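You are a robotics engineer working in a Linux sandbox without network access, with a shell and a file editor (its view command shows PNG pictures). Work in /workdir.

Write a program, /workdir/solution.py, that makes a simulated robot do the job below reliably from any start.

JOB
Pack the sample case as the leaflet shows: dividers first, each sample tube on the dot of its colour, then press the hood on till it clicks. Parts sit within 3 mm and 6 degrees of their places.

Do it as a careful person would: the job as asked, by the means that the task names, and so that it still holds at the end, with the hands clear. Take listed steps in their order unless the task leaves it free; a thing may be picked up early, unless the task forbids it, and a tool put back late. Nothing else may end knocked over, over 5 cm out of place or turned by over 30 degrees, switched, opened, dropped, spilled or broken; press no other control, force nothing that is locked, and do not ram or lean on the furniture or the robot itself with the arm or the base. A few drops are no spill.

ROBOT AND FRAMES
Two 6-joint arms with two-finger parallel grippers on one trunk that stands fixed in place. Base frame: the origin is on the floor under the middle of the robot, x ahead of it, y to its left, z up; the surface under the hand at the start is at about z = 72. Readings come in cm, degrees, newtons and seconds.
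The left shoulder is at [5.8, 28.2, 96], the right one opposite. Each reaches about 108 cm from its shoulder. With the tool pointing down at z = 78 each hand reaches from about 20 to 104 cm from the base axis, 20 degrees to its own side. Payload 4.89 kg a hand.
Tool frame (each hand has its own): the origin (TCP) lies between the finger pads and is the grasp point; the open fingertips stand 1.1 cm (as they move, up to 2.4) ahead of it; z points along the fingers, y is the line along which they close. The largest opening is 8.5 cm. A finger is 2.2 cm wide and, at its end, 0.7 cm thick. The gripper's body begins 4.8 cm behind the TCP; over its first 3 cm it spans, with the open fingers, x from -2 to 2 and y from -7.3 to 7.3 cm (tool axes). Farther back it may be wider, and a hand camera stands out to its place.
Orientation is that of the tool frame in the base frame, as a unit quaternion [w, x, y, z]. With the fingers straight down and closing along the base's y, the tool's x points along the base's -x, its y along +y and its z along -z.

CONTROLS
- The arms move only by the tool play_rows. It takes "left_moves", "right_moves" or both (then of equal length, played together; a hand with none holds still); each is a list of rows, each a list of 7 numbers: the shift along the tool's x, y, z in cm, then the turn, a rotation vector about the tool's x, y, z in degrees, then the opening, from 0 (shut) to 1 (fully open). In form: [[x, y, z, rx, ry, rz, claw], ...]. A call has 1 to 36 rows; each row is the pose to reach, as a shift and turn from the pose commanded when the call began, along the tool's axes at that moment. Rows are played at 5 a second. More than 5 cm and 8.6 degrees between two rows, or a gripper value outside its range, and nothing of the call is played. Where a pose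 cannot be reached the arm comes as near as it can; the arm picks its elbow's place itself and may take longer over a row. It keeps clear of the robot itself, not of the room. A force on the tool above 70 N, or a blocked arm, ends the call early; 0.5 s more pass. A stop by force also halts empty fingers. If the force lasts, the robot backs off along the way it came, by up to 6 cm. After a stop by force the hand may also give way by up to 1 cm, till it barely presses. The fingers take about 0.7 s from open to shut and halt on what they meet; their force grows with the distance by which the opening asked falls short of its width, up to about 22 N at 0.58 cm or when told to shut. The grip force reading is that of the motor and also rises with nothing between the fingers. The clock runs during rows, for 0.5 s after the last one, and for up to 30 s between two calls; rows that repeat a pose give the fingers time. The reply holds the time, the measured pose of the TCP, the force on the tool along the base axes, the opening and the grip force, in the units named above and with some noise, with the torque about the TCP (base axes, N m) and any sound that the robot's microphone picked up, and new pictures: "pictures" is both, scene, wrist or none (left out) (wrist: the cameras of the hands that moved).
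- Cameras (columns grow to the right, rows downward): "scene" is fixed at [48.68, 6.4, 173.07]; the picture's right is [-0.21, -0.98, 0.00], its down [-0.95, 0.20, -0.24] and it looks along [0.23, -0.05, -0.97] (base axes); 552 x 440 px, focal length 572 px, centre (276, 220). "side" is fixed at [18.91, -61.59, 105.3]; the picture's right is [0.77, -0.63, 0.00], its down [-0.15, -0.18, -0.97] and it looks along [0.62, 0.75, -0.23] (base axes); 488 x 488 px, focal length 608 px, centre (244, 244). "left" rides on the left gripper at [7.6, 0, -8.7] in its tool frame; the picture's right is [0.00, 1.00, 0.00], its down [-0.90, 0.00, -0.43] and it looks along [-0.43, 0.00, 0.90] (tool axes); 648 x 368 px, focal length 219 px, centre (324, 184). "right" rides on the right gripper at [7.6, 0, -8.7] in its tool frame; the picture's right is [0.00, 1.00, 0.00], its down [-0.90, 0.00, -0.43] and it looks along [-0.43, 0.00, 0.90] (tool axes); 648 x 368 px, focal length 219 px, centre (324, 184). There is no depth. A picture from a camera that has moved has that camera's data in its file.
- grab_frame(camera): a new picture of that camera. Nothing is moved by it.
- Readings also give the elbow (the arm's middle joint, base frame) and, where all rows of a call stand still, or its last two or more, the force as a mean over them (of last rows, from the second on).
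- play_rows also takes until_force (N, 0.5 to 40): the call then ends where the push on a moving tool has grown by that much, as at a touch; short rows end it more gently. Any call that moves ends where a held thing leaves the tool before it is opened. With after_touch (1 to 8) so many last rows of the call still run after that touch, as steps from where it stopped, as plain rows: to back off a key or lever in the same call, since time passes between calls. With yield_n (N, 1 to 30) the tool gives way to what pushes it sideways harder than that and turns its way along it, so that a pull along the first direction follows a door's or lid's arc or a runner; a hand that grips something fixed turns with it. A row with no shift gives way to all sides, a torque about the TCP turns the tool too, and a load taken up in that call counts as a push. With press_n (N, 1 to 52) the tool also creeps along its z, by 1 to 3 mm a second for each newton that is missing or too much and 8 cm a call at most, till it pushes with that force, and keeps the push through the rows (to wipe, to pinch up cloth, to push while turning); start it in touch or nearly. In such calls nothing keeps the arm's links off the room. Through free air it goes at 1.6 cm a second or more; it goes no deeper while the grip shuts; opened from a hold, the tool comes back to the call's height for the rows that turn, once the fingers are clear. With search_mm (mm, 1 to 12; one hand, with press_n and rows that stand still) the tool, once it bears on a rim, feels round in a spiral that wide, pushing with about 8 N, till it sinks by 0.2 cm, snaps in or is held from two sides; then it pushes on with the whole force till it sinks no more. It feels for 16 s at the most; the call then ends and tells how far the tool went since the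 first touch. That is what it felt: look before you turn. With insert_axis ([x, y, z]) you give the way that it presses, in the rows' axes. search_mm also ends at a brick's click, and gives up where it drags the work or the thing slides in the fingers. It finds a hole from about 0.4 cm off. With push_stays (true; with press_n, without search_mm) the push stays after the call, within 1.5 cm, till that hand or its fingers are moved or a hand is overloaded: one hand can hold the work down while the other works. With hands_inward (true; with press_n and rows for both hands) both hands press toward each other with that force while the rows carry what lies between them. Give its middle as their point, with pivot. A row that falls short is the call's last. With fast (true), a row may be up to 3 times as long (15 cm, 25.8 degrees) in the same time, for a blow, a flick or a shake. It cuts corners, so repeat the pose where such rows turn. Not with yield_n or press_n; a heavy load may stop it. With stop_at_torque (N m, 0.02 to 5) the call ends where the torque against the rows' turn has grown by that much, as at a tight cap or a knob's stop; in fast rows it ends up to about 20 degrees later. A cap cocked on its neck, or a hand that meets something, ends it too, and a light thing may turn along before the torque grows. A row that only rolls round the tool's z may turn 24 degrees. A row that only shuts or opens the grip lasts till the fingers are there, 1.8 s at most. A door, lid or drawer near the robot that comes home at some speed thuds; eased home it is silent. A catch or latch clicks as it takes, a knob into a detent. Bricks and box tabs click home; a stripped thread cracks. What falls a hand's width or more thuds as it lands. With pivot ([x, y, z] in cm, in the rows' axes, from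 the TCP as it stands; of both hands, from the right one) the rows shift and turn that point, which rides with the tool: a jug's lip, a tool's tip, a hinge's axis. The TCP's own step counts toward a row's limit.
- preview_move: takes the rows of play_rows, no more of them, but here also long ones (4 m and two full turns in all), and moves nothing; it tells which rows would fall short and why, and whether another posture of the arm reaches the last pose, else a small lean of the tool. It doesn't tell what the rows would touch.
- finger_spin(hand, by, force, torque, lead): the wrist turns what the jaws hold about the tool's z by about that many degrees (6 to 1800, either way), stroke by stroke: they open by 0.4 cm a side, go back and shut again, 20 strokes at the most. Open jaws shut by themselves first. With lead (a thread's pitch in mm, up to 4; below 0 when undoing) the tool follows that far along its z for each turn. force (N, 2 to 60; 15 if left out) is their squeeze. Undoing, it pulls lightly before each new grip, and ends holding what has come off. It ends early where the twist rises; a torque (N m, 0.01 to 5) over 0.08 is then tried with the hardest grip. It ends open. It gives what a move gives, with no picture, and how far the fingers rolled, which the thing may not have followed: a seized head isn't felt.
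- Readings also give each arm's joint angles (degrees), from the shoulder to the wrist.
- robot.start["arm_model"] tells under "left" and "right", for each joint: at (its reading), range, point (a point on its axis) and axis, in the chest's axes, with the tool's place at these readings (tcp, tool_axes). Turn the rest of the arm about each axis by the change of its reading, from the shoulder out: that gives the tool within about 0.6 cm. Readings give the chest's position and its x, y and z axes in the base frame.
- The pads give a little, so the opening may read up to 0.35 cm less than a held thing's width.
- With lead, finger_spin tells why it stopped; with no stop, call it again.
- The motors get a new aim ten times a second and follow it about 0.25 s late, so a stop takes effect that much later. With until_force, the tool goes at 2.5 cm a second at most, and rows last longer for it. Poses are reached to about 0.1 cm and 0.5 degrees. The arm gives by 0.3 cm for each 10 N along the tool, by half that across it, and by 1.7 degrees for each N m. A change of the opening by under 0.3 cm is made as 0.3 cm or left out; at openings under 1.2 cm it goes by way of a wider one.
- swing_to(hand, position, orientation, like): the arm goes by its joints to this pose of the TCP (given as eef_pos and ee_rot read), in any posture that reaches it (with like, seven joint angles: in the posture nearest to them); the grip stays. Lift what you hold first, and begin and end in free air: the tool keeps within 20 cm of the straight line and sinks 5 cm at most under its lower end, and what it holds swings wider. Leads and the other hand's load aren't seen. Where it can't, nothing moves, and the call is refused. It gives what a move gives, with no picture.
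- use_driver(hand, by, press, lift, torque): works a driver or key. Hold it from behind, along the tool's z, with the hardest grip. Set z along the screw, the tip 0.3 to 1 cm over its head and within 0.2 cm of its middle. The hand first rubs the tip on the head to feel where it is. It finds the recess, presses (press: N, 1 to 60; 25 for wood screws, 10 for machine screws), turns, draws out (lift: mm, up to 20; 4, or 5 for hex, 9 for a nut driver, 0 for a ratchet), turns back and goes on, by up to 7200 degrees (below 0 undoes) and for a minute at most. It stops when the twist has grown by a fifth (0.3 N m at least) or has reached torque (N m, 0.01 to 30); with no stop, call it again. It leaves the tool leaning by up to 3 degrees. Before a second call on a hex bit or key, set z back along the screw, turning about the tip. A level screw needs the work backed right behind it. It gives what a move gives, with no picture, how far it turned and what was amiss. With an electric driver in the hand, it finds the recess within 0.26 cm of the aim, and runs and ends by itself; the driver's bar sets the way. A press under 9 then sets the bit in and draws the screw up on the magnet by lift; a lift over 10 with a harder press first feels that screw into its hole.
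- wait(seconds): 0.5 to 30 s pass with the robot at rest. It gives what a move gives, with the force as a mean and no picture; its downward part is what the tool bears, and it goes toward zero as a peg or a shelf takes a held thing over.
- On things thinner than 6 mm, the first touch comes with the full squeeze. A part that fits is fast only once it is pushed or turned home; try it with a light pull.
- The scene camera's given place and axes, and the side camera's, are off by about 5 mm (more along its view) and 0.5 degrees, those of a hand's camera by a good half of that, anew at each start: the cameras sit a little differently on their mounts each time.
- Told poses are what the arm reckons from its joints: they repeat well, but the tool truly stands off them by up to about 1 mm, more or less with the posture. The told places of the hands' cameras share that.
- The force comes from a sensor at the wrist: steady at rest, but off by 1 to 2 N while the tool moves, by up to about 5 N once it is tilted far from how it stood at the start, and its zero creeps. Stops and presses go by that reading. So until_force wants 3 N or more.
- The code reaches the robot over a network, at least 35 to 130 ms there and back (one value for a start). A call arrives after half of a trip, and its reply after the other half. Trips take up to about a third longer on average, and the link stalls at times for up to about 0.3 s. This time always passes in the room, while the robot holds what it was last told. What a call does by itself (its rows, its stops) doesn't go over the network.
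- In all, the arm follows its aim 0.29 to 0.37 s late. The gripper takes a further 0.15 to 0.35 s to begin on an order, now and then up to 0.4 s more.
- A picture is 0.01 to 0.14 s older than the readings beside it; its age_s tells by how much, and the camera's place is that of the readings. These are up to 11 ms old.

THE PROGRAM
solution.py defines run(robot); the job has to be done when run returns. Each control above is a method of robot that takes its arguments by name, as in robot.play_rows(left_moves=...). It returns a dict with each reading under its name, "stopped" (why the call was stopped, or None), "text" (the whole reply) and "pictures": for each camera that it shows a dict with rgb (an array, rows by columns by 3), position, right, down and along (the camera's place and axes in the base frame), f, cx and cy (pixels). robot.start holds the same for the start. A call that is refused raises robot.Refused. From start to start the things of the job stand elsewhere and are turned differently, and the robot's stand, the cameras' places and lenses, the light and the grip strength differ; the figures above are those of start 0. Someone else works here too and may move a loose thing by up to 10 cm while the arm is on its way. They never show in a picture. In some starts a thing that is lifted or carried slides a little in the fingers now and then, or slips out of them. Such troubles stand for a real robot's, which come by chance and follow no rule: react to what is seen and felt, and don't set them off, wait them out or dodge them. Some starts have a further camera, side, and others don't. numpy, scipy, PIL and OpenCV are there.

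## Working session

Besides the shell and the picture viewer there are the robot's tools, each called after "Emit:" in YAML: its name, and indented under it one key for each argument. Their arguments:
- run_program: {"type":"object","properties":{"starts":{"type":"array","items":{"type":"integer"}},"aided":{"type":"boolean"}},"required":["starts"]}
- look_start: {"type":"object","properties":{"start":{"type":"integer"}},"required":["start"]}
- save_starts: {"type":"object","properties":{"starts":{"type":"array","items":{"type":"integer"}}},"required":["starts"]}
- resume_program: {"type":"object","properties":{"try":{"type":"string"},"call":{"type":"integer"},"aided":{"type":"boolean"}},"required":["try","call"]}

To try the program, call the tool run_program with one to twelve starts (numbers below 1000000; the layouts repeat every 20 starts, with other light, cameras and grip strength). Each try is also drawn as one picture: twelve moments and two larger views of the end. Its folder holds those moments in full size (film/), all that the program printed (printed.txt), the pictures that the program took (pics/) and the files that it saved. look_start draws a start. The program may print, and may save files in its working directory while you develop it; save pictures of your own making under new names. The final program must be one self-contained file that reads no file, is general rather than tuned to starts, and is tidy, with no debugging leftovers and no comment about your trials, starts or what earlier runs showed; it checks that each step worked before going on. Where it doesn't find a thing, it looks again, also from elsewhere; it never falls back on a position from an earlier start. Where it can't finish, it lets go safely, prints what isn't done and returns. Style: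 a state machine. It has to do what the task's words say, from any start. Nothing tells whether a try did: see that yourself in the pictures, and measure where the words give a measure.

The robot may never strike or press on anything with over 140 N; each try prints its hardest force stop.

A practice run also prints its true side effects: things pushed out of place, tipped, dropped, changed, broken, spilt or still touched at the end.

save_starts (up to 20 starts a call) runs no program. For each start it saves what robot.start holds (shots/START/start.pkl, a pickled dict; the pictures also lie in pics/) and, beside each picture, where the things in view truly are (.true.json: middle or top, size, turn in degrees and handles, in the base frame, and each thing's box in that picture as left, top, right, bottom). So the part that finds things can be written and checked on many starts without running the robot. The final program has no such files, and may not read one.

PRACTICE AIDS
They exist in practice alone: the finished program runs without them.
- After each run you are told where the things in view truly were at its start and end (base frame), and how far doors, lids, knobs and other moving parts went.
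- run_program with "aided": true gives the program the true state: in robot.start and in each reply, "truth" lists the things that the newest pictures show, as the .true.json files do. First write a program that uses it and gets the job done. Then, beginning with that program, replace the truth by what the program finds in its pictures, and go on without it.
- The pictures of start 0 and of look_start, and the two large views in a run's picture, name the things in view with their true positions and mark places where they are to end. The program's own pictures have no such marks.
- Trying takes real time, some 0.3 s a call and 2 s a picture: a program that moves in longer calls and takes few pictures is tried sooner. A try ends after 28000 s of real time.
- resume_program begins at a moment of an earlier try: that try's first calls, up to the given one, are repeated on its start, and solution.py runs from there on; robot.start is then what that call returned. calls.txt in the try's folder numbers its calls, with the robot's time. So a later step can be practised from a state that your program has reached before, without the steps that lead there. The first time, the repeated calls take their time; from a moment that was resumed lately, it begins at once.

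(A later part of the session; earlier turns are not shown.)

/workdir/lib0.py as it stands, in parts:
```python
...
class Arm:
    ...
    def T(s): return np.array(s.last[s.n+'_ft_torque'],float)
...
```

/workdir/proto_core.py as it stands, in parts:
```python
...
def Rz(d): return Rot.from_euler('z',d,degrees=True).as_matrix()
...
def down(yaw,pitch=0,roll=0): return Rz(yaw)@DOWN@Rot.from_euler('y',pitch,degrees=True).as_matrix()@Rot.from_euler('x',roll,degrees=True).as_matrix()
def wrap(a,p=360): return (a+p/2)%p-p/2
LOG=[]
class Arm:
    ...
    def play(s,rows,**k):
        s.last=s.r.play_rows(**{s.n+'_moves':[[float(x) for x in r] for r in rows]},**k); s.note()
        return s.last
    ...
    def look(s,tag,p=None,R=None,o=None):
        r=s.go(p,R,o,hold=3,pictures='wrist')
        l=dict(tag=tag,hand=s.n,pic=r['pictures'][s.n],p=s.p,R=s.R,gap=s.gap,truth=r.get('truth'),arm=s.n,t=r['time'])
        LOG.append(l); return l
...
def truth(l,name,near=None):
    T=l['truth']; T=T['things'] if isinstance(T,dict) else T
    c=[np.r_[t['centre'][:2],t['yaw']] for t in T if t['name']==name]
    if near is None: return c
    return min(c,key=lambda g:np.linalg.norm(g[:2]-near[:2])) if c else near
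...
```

```bash
cd /workdir; cut -c1-170 runs/003_start0/printed.txt | head -70
```

```text
calib right [  0.231  -1.047   2.588   0.022  -0.005  -0.061  72.195  -1.786 -87.047  -3.574] 0.4434659982321274
long divider [ 66.785 -15.08    7.697]
     fine 2 [ 0.035  0.06  -0.08 ] 0.38497667204663827
gripped        t=28.4 p [ 66.83 -15.02  76.12] gap 0.27 F [ 0.2 -0.1  0.1] T [0.03 0.02 0.  ] grip 18.0
lifted         t=29.9 p [ 66.77 -15.14  78.21] gap 0.27 F [ 0.4 -0.1 -0.3] T [0.02 0.05 0.  ] grip 17.4
     truth long divider [66.7, -15.1, 75.8] yaw 8.0 tilt 0 [74.6, 77.1] rel tool [0.065 0.039 2.41 ]
over           t=35.0 p [72.18 -1.79 84.16] gap 0.27 F [ 0.2 -0.3 -0.6] T [0.02 0.04 0.01] grip 17.4
     truth long divider [72.1, -1.8, 81.8] yaw 93.0 tilt 0 [80.5, 83.0] rel tool [-0.001  0.08   2.36 ]
     truth long divider [73.1, -1.9, 77.0] yaw 89.0 tilt 0 [75.7, 78.2] rel tool [0.018 0.09  2.32 ]
case [ 73.107  -2.222 -91.246]
     fine 2 [-0.047 -0.068  0.01 ] 0.2670250162037363
      ! stopped in row 6 (right hand): the force on the tool changed by as much as was asked; the commanded pose now lies on the row's line, as far along as the tool got 
down           t=42.7 p [73.13 -2.23 77.42] gap 0.27 F [ 0.3 -0.1  1.8] T [-0.01  0.05 -0.01] grip 17.6
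      ! None ['the right tool went since the first touch: [-0.14, -0.06, -0.16]']
search         t=60.0 p [72.98 -2.29 77.25] gap 0.31 F [ 1.8 -4.   9.3] T [-0.06  0.02  0.04] grip 18.2
     truth long divider [72.9, -2.3, 75.1] yaw 89.0 tilt 9 [72.5, 77.7] rel tool [0.041 0.088 2.149]
     truth long divider [72.9, -2.3, 75.1] yaw 89.0 tilt 9 [72.5, 77.7] rel tool [0.14  0.033 8.72 ]
case [ 73.191  -2.253 -91.073]
short divider [ 66.845 -17.808   9.692]
     fine 2 [-0.026  0.003  0.04 ] 0.5060317706090857
gripped        t=78.2 p [ 68.84 -17.46  76.25] gap 0.27 F [0.1 0.1 1. ] T [-0.04  0.04  0.  ] grip 17.5
lifted         t=79.7 p [ 68.84 -17.47  78.12] gap 0.27 F [ 0.3 -0.1  0.2] T [ 0.04  0.07 -0.02] grip 16.7
     truth short divider [67.1, -17.8, 75.6] yaw 10.0 tilt 1 [74.4, 76.9] rel tool [ 1.771 -0.048  2.519]
over           t=83.4 p [75.18 -2.19 84.2 ] gap 0.27 F [ 0.1 -0.2  0.1] T [ 0.03  0.01 -0.02] grip 17.6
     truth short divider [73.4, -2.2, 81.7] yaw -1.0 tilt 0 [80.5, 83.0] rel tool [ 1.785 -0.039  2.496]
     truth short divider [73.9, -1.9, 77.4] yaw -2.0 tilt 6 [75.8, 79.1] rel tool [ 1.765 -0.044  2.274]
case [ 73.525  -1.627 -92.898]
     fine 2 [-0.052  0.07  -0.07 ] 0.16548495044916195
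      ! stopped in row 2 (right hand): the force on the tool changed by as much as was asked; the commanded pose now lies on the row's line, as far along as the tool got 
down           t=90.4 p [75.54 -1.68 79.15] gap 0.27 F [ 0.3  0.  -0.1] T [-0.02  0.04  0.  ] grip 17.1
      ! None ['the right tool went since the first touch: [-0.04, -0.04, -0.51]']
search         t=109.1 p [75.49 -1.76 76.58] gap 0.27 F [0.7 3.2 7.4] T [ 0.09 -0.11  0.03] grip 17.5
     truth short divider [73.7, -1.7, 75.1] yaw -3.0 tilt 22 [72.5, 77.8] rel tool [ 1.818 -0.04   1.448]
     truth short divider [73.7, -1.7, 75.1] yaw -3.0 tilt 22 [72.5, 77.8] rel tool [1.723 0.042 8.15 ]
case [ 73.597  -1.505 -91.713]
short divider [ 67.518 -20.778  11.736]
     fine 2 [0.005 0.061 0.02 ] 0.08437613696811198
gripped        t=126.3 p [ 69.52 -20.43  76.24] gap 0.27 F [0.4 0.1 0.4] T [-0.04  0.04  0.  ] grip 17.0
lifted         t=127.8 p [ 69.46 -20.25  78.14] gap 0.27 F [ 0.6 -0.2  0.4] T [ 0.02  0.08 -0.01] grip 17.1
     truth short divider [67.5, -20.7, 75.7] yaw 12.0 tilt 0 [74.4, 76.9] rel tool [ 2.011 -0.039  2.44 ]
over           t=131.7 p [75.85  2.62 84.26] gap 0.27 F [ 0.1 -0.6  0.3] T [ 0.1   0.01 -0.01] grip 16.9
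     truth short divider [73.9, 2.7, 81.8] yaw -2.0 tilt 0 [80.5, 83.0] rel tool [1.947 0.019 2.464]
     truth short divider [74.6, 2.4, 76.8] yaw -1.0 tilt 0 [75.5, 78.0] rel tool [ 2.04  -0.016  2.47 ]
case [ 74.771  -1.829 -91.533]
     fine 2 [ 0.007 -0.005 -0.09 ] 0.16783477580625433
      ! stopped in row 4 (right hand): the force on the tool changed by as much as was asked; the commanded pose now lies on the row's line, as far along as the tool got 
down           t=138.7 p [77.    2.33 78.83] gap 0.27 F [0.3 0.5 1.6] T [-0.05  0.    0.01] grip 17.0
      ! None ['the right tool went since the first touch: [0.28, -0.16, -0.08]']
search         t=156.1 p [77.21  2.16 78.71] gap 0.27 F [0.2 2.3 7.8] T [0.04 0.01 0.02] grip 17.2
     truth short divider [75.3, 2.2, 76.2] yaw -3.0 tilt 3 [74.8, 77.6] rel tool [ 1.926 -0.035  2.506]
     truth short divider [75.1, 2.6, 75.5] yaw -9.0 tilt 15 [73.3, 77.7] rel tool [2.097 0.428 9.814]
case [ 74.819  -2.012 -90.752]
short divider [ 68.101 -23.802  14.947]
     fine 2 [ 0.029  0.044 -0.06 ] 0.015406734594632394
gripped        t=173.6 p [ 70.12 -23.24  76.15] gap 0.27 F [ 1.  -0.3  0. ] T [-0.02  0.11  0.01] grip 17.7
lifted         t=175.2 p [ 70.03 -23.27  78.19] gap 0.27 F [0.7 0.  0.1] T [ 0.    0.09 -0.01] grip 17.1
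     truth short divider [68.0, -23.8, 75.8] yaw 15.0 tilt 0 [74.6, 77.1] rel tool [2.098 0.011 2.39 ]
over           t=178.8 p [76.76 -6.18 84.16] gap 0.27 F [ 1.2 -0.3  0.2] T [ 0.02  0.17 -0.01] grip 17.3
     truth short divider [74.7, -6.2, 81.8] yaw -1.0 tilt 0 [80.5, 83.0] rel tool [ 2.055 -0.026  2.364]
     truth short divider [74.4, -5.9, 76.9] yaw -1.0 tilt 0 [75.6, 78.2] rel tool [2.076 0.029 2.376]
case [ 74.351  -1.846 -89.903]
     fine 2 [ 0.042  0.012 -0.03 ] 0.2948582949120232
      ! stopped in row 5 (right hand): the force on the tool changed by as much as was asked; the commanded pose now lies on the row's line, as far along as the tool got 
down           t=186.0 p [76.48 -5.97 78.27] gap 0.27 F [0.4 0.9 0.2] T [-0.11  0.08  0.02] grip 16.6
      ! stopped in row 4 (right hand): it sank and bears again, or is held from two sides; the commanded pose is now the measured one ['the right tool went since the firs
search         t=192.5 p [76.58 -5.94 77.46] gap 0.27 F [-0.3  0.9  0.9] T [-0.13  0.04  0.  ] grip 17.2
     truth short divider [74.4, -6.0, 75.7] yaw 0.0 tilt 13 [73.6, 77.8] rel tool [ 2.08  -0.056  1.888]
     truth short divider [74.3, -5.6, 75.6] yaw -5.0 tilt 19 [73.3, 78.0] rel tool [1.748 0.354 8.959]
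case [ 74.44   -1.953 -88.246]
calib left [  0.114   0.289  -0.32   -0.003   0.001  -0.014  74.438  -1.7   -90.558  -0.004] 0.35253538214221103
```

View /workdir/runs/003_start0/film.png

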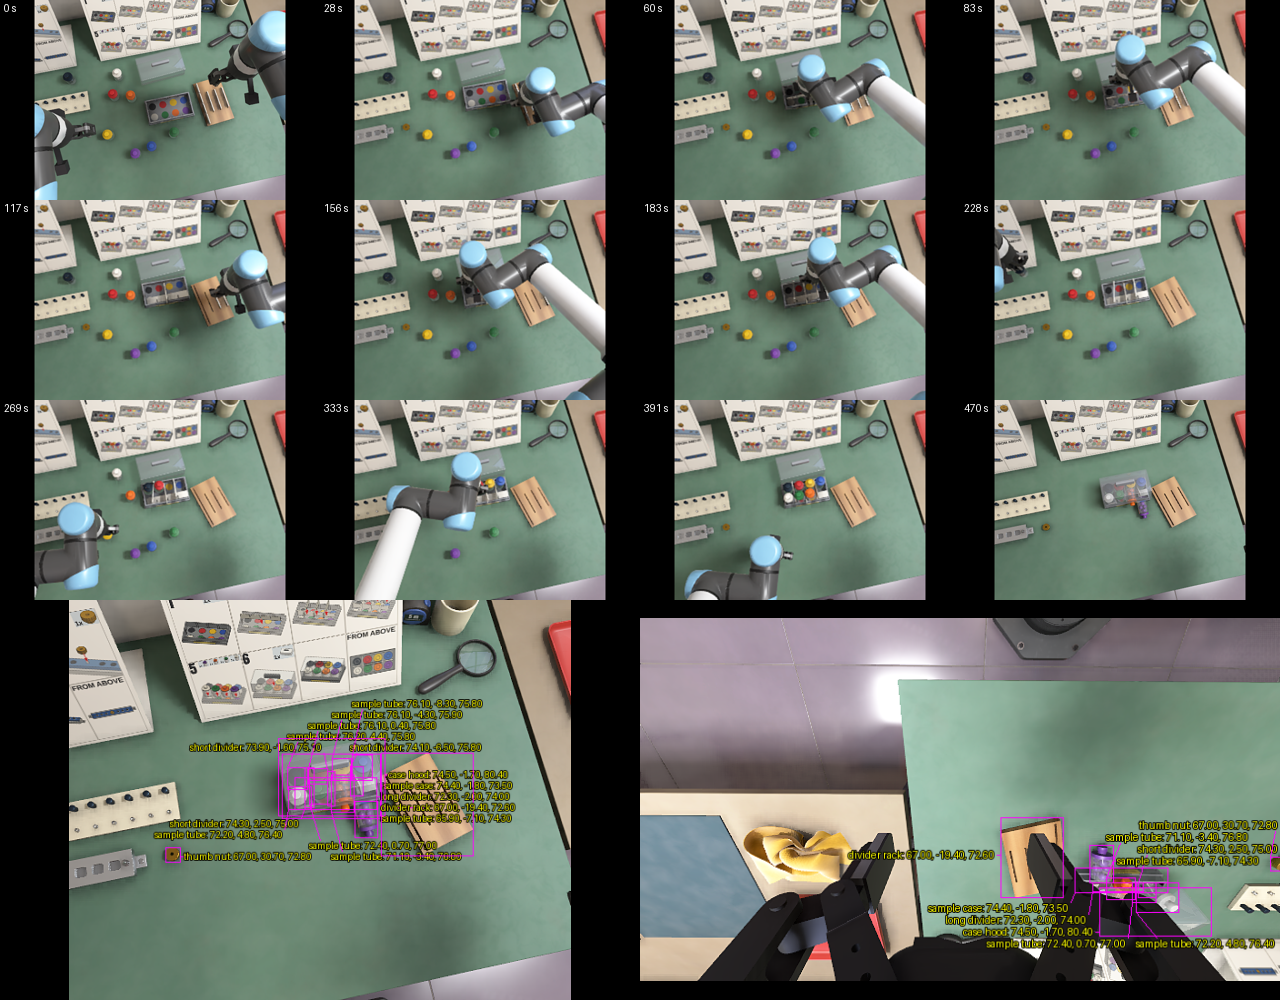

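```bash
cd /workdir; cat proto_core.py > solution.py; cat >> solution.py <<'E'
def run(robot):
    A=Arm(robot,'right')
    cp=A.p; cR=down(0)
    def go(p,R=None,hold=1,step=4,tag='',**k):
        nonlocal cp,cR
        R=cR if R is None else R
        d=cR.T@(np.array(p,float)-cp); rv=Rot.from_matrix(cR.T@R).as_rotvec(degrees=True)
        n=int(max(1,np.ceil(np.linalg.norm(d)/step),np.ceil(np.linalg.norm(rv)/8.)))
        rows=[[*(d*i/n),*(rv*i/n),.2] for i in range(1,n+1)]; rows+=[rows[-1]]*hold
        A.play(rows,**k); cp=np.array(p,float); cR=R
        print(tag,cp,'err',A.p-cp,'rot',Rot.from_matrix(A.R@cR.T).as_rotvec(degrees=True),'t',A.last['time'],'F',A.F)
    go([60,-5,90],down(60),tag='far')
    for i in range(3): go(cp,tag='stay')
    for i in range(5): go(cp+[.02,0,0],tag='x+.02')
    for i in range(4): go(cp+[0,.05,0],tag='y+.05')
    for i in range(4): go(cp+[0,-.05,0],tag='y-.05')
    for i in range(4): go(cp+[0,0,-.3],tag='z-.3')
    for i in range(3): go(cp+[0,0,-1],step=.25,hold=3,tag='z-1')
    for i in range(4): go(cp,Rz(.2)@cR,tag='yaw')
    for i in range(2):
        go(cp+[0,0,5],tag='up'); go(cp+[0,0,-5],tag='dn')
    for i in range(3):
        A.last=robot.wait(seconds=1); print('wait',A.p-cp)
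    for i in range(3):
        go(cp+[0,0,1],hold=3,pictures='wrist'); pic=A.last['pictures']['right']; print('   cam',A.R.T@(pic['position']-A.p),cR.T@(pic['position']-A.p),cR.T@pic['along'],cR.T@pic['right'],pic['age_s'])
    print(robot.preview_move(right_moves=[[*(cR.T@[45,0,-5]),0,0,0,.2]]))
    print(robot.preview_move(right_moves=[[*(cR.T@[5,0,-5]),0,0,0,.2]]))
    print({k:v for k,v in A.last.items() if k not in('pictures','text')})
E
```

```text
(no output)
```

Emit:
run_program:
  starts: [1]

```text
start 1: the program ran to its end; ended at 53 s after 40 calls; force stops 0; side effects: none; picture: runs/004_start1/film.png
truly, at the start (base frame, cm): sample case middle [58.2, 1.4, 73.5], turned 15.0 degrees; long divider middle [63.4, -13.0, 73.7], turned 19.0 degrees; short divider middle [66.3, -21.5, 73.7], turned 19.0 degrees; short divider middle [65.3, -18.7, 73.7], turned 19.0 degrees; short divider middle [64.3, -15.8, 73.7], turned 19.0 degrees; sample tube middle [65.5, 18.9, 75.3], turned -79.0 degrees; sample tube middle [62.7, 25.5, 75.3], turned -119.0 degrees; sample tube middle [84.4, 20.7, 75.3], turned -1.0 degrees; sample tube middle [92.8, 29.9, 75.3], turned -97.0 degrees; sample tube middle [87.5, 35.8, 75.3], turned -24.0 degrees; sample tube middle [77.8, 19.9, 75.3], turned -159.0 degrees; sample tube middle [43.0, 19.9, 75.3], turned -52.0 degrees; sample tube middle [69.8, 28.6, 75.3], turned 1.0 degrees; case hood middle [83.1, 5.7, 76.1], turned -101.0 degrees; divider rack middle [64.8, -17.2, 72.6], turned 19.0 degrees; thumb nut middle [67.0, 35.7, 72.8], turned 0.0 degrees
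truly, at the end (base frame, cm): sample case middle [58.2, 1.4, 73.5], turned 15.0 degrees; long divider middle [63.4, -13.0, 73.7], turned 19.0 degrees; short divider middle [66.3, -21.5, 73.7], turned 19.0 degrees; short divider middle [65.3, -18.7, 73.7], turned 19.0 degrees; short divider middle [64.3, -15.8, 73.7], turned 19.0 degrees; sample tube middle [65.5, 18.9, 75.3], turned -79.0 degrees; sample tube middle [62.7, 25.5, 75.3], turned -119.0 degrees; sample tube middle [84.4, 20.7, 75.3], turned -1.0 degrees; sample tube middle [92.8, 29.9, 75.3], turned -97.0 degrees; sample tube middle [87.5, 35.8, 75.3], turned -24.0 degrees; sample tube middle [77.8, 19.9, 75.3], turned -159.0 degrees; sample tube middle [43.0, 19.9, 75.3], turned -52.0 degrees; sample tube middle [69.8, 28.6, 75.3], turned 1.0 degrees; case hood middle [83.1, 5.7, 76.1], turned -101.0 degrees; divider rack middle [64.8, -17.2, 72.6], turned 19.0 degrees; thumb nut middle [67.0, 35.7, 72.8], turned 0.0 degrees
   -0.01  0.05] rot [0.198 0.116 0.224] t 37.1 F [-0.2  0.6  0.8]
up [60.1 -5.  90.8] err [-0.02 -0.02 -0.01] rot [0.198 0.116 0.224] t 38.5 F [-0.1  0.3 -0.3]
dn [60.1 -5.  85.8] err [-0.  0. -0.] rot [0.198 0.116 0.224] t 39.9 F [-0.4  0.2  0.5]
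up [60.1 -5.  90.8] err [ 0.01 -0.02  0.06] rot [0.198 0.116 0.224] t 41.2 F [-0.1  0.1  0. ]
dn [60.1 -5.  85.8] err [ 0.03  0.03 -0.  ] rot [0.198 0.116 0.224] t 42.6 F [-0.6  0.4  0.5]
wait [0.02 0.03 0.01]
wait [0.03 0.03 0.01]
wait [0.03 0.03 0.01]
 [60.1 -5.  86.8] err [ 0.01 -0.02  0.01] rot [0.198 0.116 0.224] t 49.2 F [-0.5  0.2 -0.1]
   cam [ 7.651 -0.056 -8.616] [ 7.668 -0.116 -8.6  ] [-0.431  0.006  0.902] [ 0.002  1.    -0.006] 0.102
 [60.1 -5.  87.8] err [ 0.01 -0.01 -0.  ] rot [0.198 0.116 0.224] t 50.8 F [-0.1 -0.1 -0.6]
   cam [ 7.665 -0.052 -8.636] [ 7.682 -0.112 -8.62 ] [-0.431  0.007  0.902] [ 0.002  1.    -0.006] 0.105
 [60.1 -5.  88.8] err [ 0.01 -0.02  0.01] rot [0.198 0.116 0.224] t 52.4 F [-0.5  0.2 -0.3]
   cam [ 7.655 -0.07  -8.626] [ 7.672 -0.129 -8.61 ] [-0.431  0.006  0.902] [ 0.002  1.    -0.006] 0.13
{'stopped': None, 'text': 'right hand would fall short: row 1 (row 1: joint 3 at its end (1 is at the shoulder); short by 15.4 cm and 0.0 degrees; no clear posture reaches the last pose from here)', 'right hand would fall short': 'row 1 (row 1: joint 3 at its end (1 is at the shoulder); short by 15.4 cm and 0.0 degrees; no clear posture reaches the last pose from here)', 'pictures': {}}
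{'stopped': None, 'text': 'every row is in reach', 'every row is in reach': '', 'pictures': {}}
{'stopped': None, 'time': 52.4, 'left_eef_pos': [65.48, 40.05, 105.76], 'left_ee_rot': [0.0, 0.0, 1.0, 0.0], 'left_contact_force': [0.0, 0.0, 0.2], 'left_mean force': [0.13, -0.09, 0.23], 'left_ft_torque': [0.01, -0.02, 0.0], 'left_finger_gap': 8.52, 'left_grip_force': 0.0, 'left_joint angles': [-11.1, 13.0, 0.0, 88.0, 100.9, 90.0, -11.1], 'left_elbow': [15.5, 43.21, 137.39], 'right_eef_pos': [60.11, -5.02, 88.81], 'right_ee_rot': [0.0, -0.508, 0.862, 0.002], 'right_contact_force': [-0.5, 0.2, -0.3], 'right_mean force': [-0.52, 0.19, -0.22], 'right_ft_torque': [-0.02, -0.07, -0.02], 'right_finger_gap': 1.68, 'right_grip_force': 0.2, 'right_joint angles': [22.5, 28.9, 0.0, 92.0, 120.9, 89.7, -38.5], 'right_elbow': [24.7, -33.5, 133.19], "right joints allow a turn about the tool's z of": [210.0, -130.0], 'chest position': [-0.02, -0.01, 95.99], 'chest axes': [[1.0, 0.0, 0.0], [0.0, 1.0, 0.0], [0.0, 0.0, 1.0]]}
```

```bash
cd /workdir; head -26 runs/004_start1/printed.txt | cut -c1-130
```

```text
far [60. -5. 90.] err [-0.02  0.    0.  ] rot [0.198 0.115 0.001] t 2.6 F [0.  0.1 0.5]
stay [60. -5. 90.] err [-0.01 -0.02  0.  ] rot [0.198 0.115 0.001] t 3.7 F [-0.1  0.2  0.7]
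stay [60. -5. 90.] err [-0.01 -0.02  0.  ] rot [0.198 0.115 0.001] t 4.9 F [0.  0.2 0.7]
stay [60. -5. 90.] err [-0.01 -0.02  0.  ] rot [0.198 0.115 0.001] t 6.1 F [0.1 0.2 0.7]
x+.02 [60.02 -5.   90.  ] err [-0.03 -0.02  0.  ] rot [0.198 0.115 0.001] t 7.3 F [0.  0.2 0.7]
x+.02 [60.04 -5.   90.  ] err [-0.05 -0.02  0.  ] rot [0.198 0.115 0.001] t 8.4 F [0.  0.1 0.5]
x+.02 [60.06 -5.   90.  ] err [-0.    0.04  0.  ] rot [0.298 0.172 0.001] t 9.6 F [-0.2  0.2  0.7]
x+.02 [60.08 -5.   90.  ] err [-0.02  0.04  0.  ] rot [0.198 0.115 0.001] t 10.8 F [0.1 0.1 0.6]
x+.02 [60.1 -5.  90. ] err [ 0.03 -0.04  0.01] rot [0.198 0.115 0.001] t 11.9 F [0.1 0.1 0.6]
y+.05 [60.1  -4.95 90.  ] err [-0.05 -0.01  0.  ] rot [0.198 0.115 0.001] t 13.1 F [-0.1  0.1  0.6]
y+.05 [60.1 -4.9 90. ] err [ 0.05 -0.03  0.01] rot [0.298 0.172 0.001] t 14.2 F [-0.4  0.1  0.2]
y+.05 [60.1  -4.85 90.  ] err [ 0.05 -0.08  0.02] rot [0.198 0.115 0.001] t 15.4 F [-0.5  0.3  0.5]
y+.05 [60.1 -4.8 90. ] err [-0.03 -0.05  0.01] rot [0.198 0.115 0.001] t 16.6 F [-0.4  0.2  0.4]
y-.05 [60.1  -4.85 90.  ] err [-0.03  0.    0.02] rot [0.198 0.115 0.001] t 17.8 F [-0.2  0.3  0.3]
y-.05 [60.1 -4.9 90. ] err [ 0.04 -0.03  0.01] rot [0.198 0.115 0.001] t 18.9 F [0.1 0.3 0.4]
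y-.05 [60.1  -4.95 90.  ] err [0.03 0.02 0.01] rot [0.198 0.115 0.001] t 20.1 F [0.1 0.4 0.4]
y-.05 [60.1 -5.  90. ] err [ 0.02 -0.05  0.02] rot [0.198 0.115 0.001] t 21.3 F [0.2 0.3 0. ]
z-.3 [60.1 -5.  89.7] err [ 0.01 -0.02  0.01] rot [0.198 0.115 0.001] t 22.4 F [-0.1  0.1  0.8]
z-.3 [60.1 -5.  89.4] err [-0.01 -0.02 -0.01] rot [0.298 0.172 0.001] t 23.6 F [-0.2  0.3  1. ]
z-.3 [60.1 -5.  89.1] err [-0.   -0.01  0.02] rot [0.298 0.172 0.001] t 24.8 F [0.1 0.2 0.5]
z-.3 [60.1 -5.  88.8] err [-0.02 -0.04  0.03] rot [0.198 0.115 0.001] t 25.9 F [-0.1  0.4  0.7]
z-1 [60.1 -5.  87.8] err [-0.01  0.    0.01] rot [0.198 0.115 0.001] t 28.1 F [0.  0.2 0.7]
z-1 [60.1 -5.  86.8] err [-0.01 -0.01  0.03] rot [0.198 0.115 0.001] t 30.3 F [-0.4  0.3  0.6]
z-1 [60.1 -5.  85.8] err [-0.   -0.01  0.04] rot [0.198 0.115 0.001] t 32.5 F [-0.5  0.5  0.7]
yaw [60.1 -5.  85.8] err [-0.   -0.01  0.04] rot [ 0.198  0.115 -0.199] t 33.6 F [-0.5  0.3  0.7]
yaw [60.1 -5.  85.8] err [-0.   -0.01  0.05] rot [0.198 0.115 0.113] t 34.8 F [-0.5  0.4  0.6]
```

```bash
cd /workdir
cat proto_core.py > solution.py; cat >> solution.py <<'E'
def run(robot):
    try: job(robot)
    finally: pickle.dump(LOG,open('log.pkl','wb'))
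def rel(l,name):
    T=l['truth']; T=T['things'] if isinstance(T,dict) else T
    c=[t for t in T if t['name']==name]
    if not c: return 'none'
    t=min(c,key=lambda t:np.linalg.norm(np.array(t['centre'])-l['p']))
    return f"{np.round(l['R'].T@(t['centre']-l['p']),1)} tilt {t['tilt']} z {t['centre'][2]} gap {l['gap']}"
def cycle(A,name,g,R,z,o,case,off=0):
    tip=R@[0,0,2.3]
    l=A.look('far',np.r_[g[:2],88]-tip,R,o); g1=truth(l,name,g)
    if np.linalg.norm(g1[:2]-g[:2])>.3: print('MOVED',name,g,g1)
    g=g1
    if name!='sample tube': R=down(wrap(g[2],180)); tip=R@[0,0,2.3]
    l=A.look('near',np.r_[g[:2],81]-tip,R,o); g1=truth(l,name,g)
    if np.linalg.norm(g1[:2]-g[:2])>.3: print('MOVED late',name,g,g1); return
    P=np.r_[g[:2],z]-tip-R@[off,0,0]
    A.go(P,R,step=1); A.go(o=0,hold=3)
    A.go(P+[0,0,9]); g0=A.gap
    if g0<.1: print(name,'lost on lift'); l=A.look('lost'); print(rel(l,name)); return
    l=A.look('over',np.r_[case[:2],P[2]+9]); print(name,rel(l,name))
    if A.gap<.1: return
    A.go(P+[0,0,9])
    if A.gap<.1: l=A.look('lost'); print('lost on way back',rel(l,name)); return
    l=A.look('back',P+[0,0,1.5]); print('      back',rel(l,name))
    A.go(P+[0,0,.05],step=.5); A.go(o=o,hold=2); A.go(P+[0,0,9])
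def job(robot):
    A=Arm(robot,'right'); L=Arm(robot,'left'); S=robot.start
    L.go([50,50,102],down(0)); A.last=L.last
    case=truth(S,'sample case')[0]
    for name,off in [('long divider',0),('short divider',2.05)]:
        for g in truth(S,name): cycle(A,name,g,down(wrap(g[2],180)),73.85,1.8,case,off)
    for g in truth(S,'case hood'):
        if np.hypot(g[1]+42,g[0]-6)<88: cycle(A,'case hood',g,down(wrap(g[2],180)),78.5,4,case)
    A.go([45,-35,98],down(0)); L.last=A.last
    for g in truth(S,'sample tube'):
        b=np.degrees(np.arctan2(g[1]-42,g[0]-6))+8; r=np.hypot(g[1]-42,g[0]-6); lean=-max(0,(r-86)*2.5)
        cycle(L,'sample tube',g,down(b,lean),77.35+1.1*np.sin(np.radians(-lean)),3.5,case)
E
```

```text
(no output)
```

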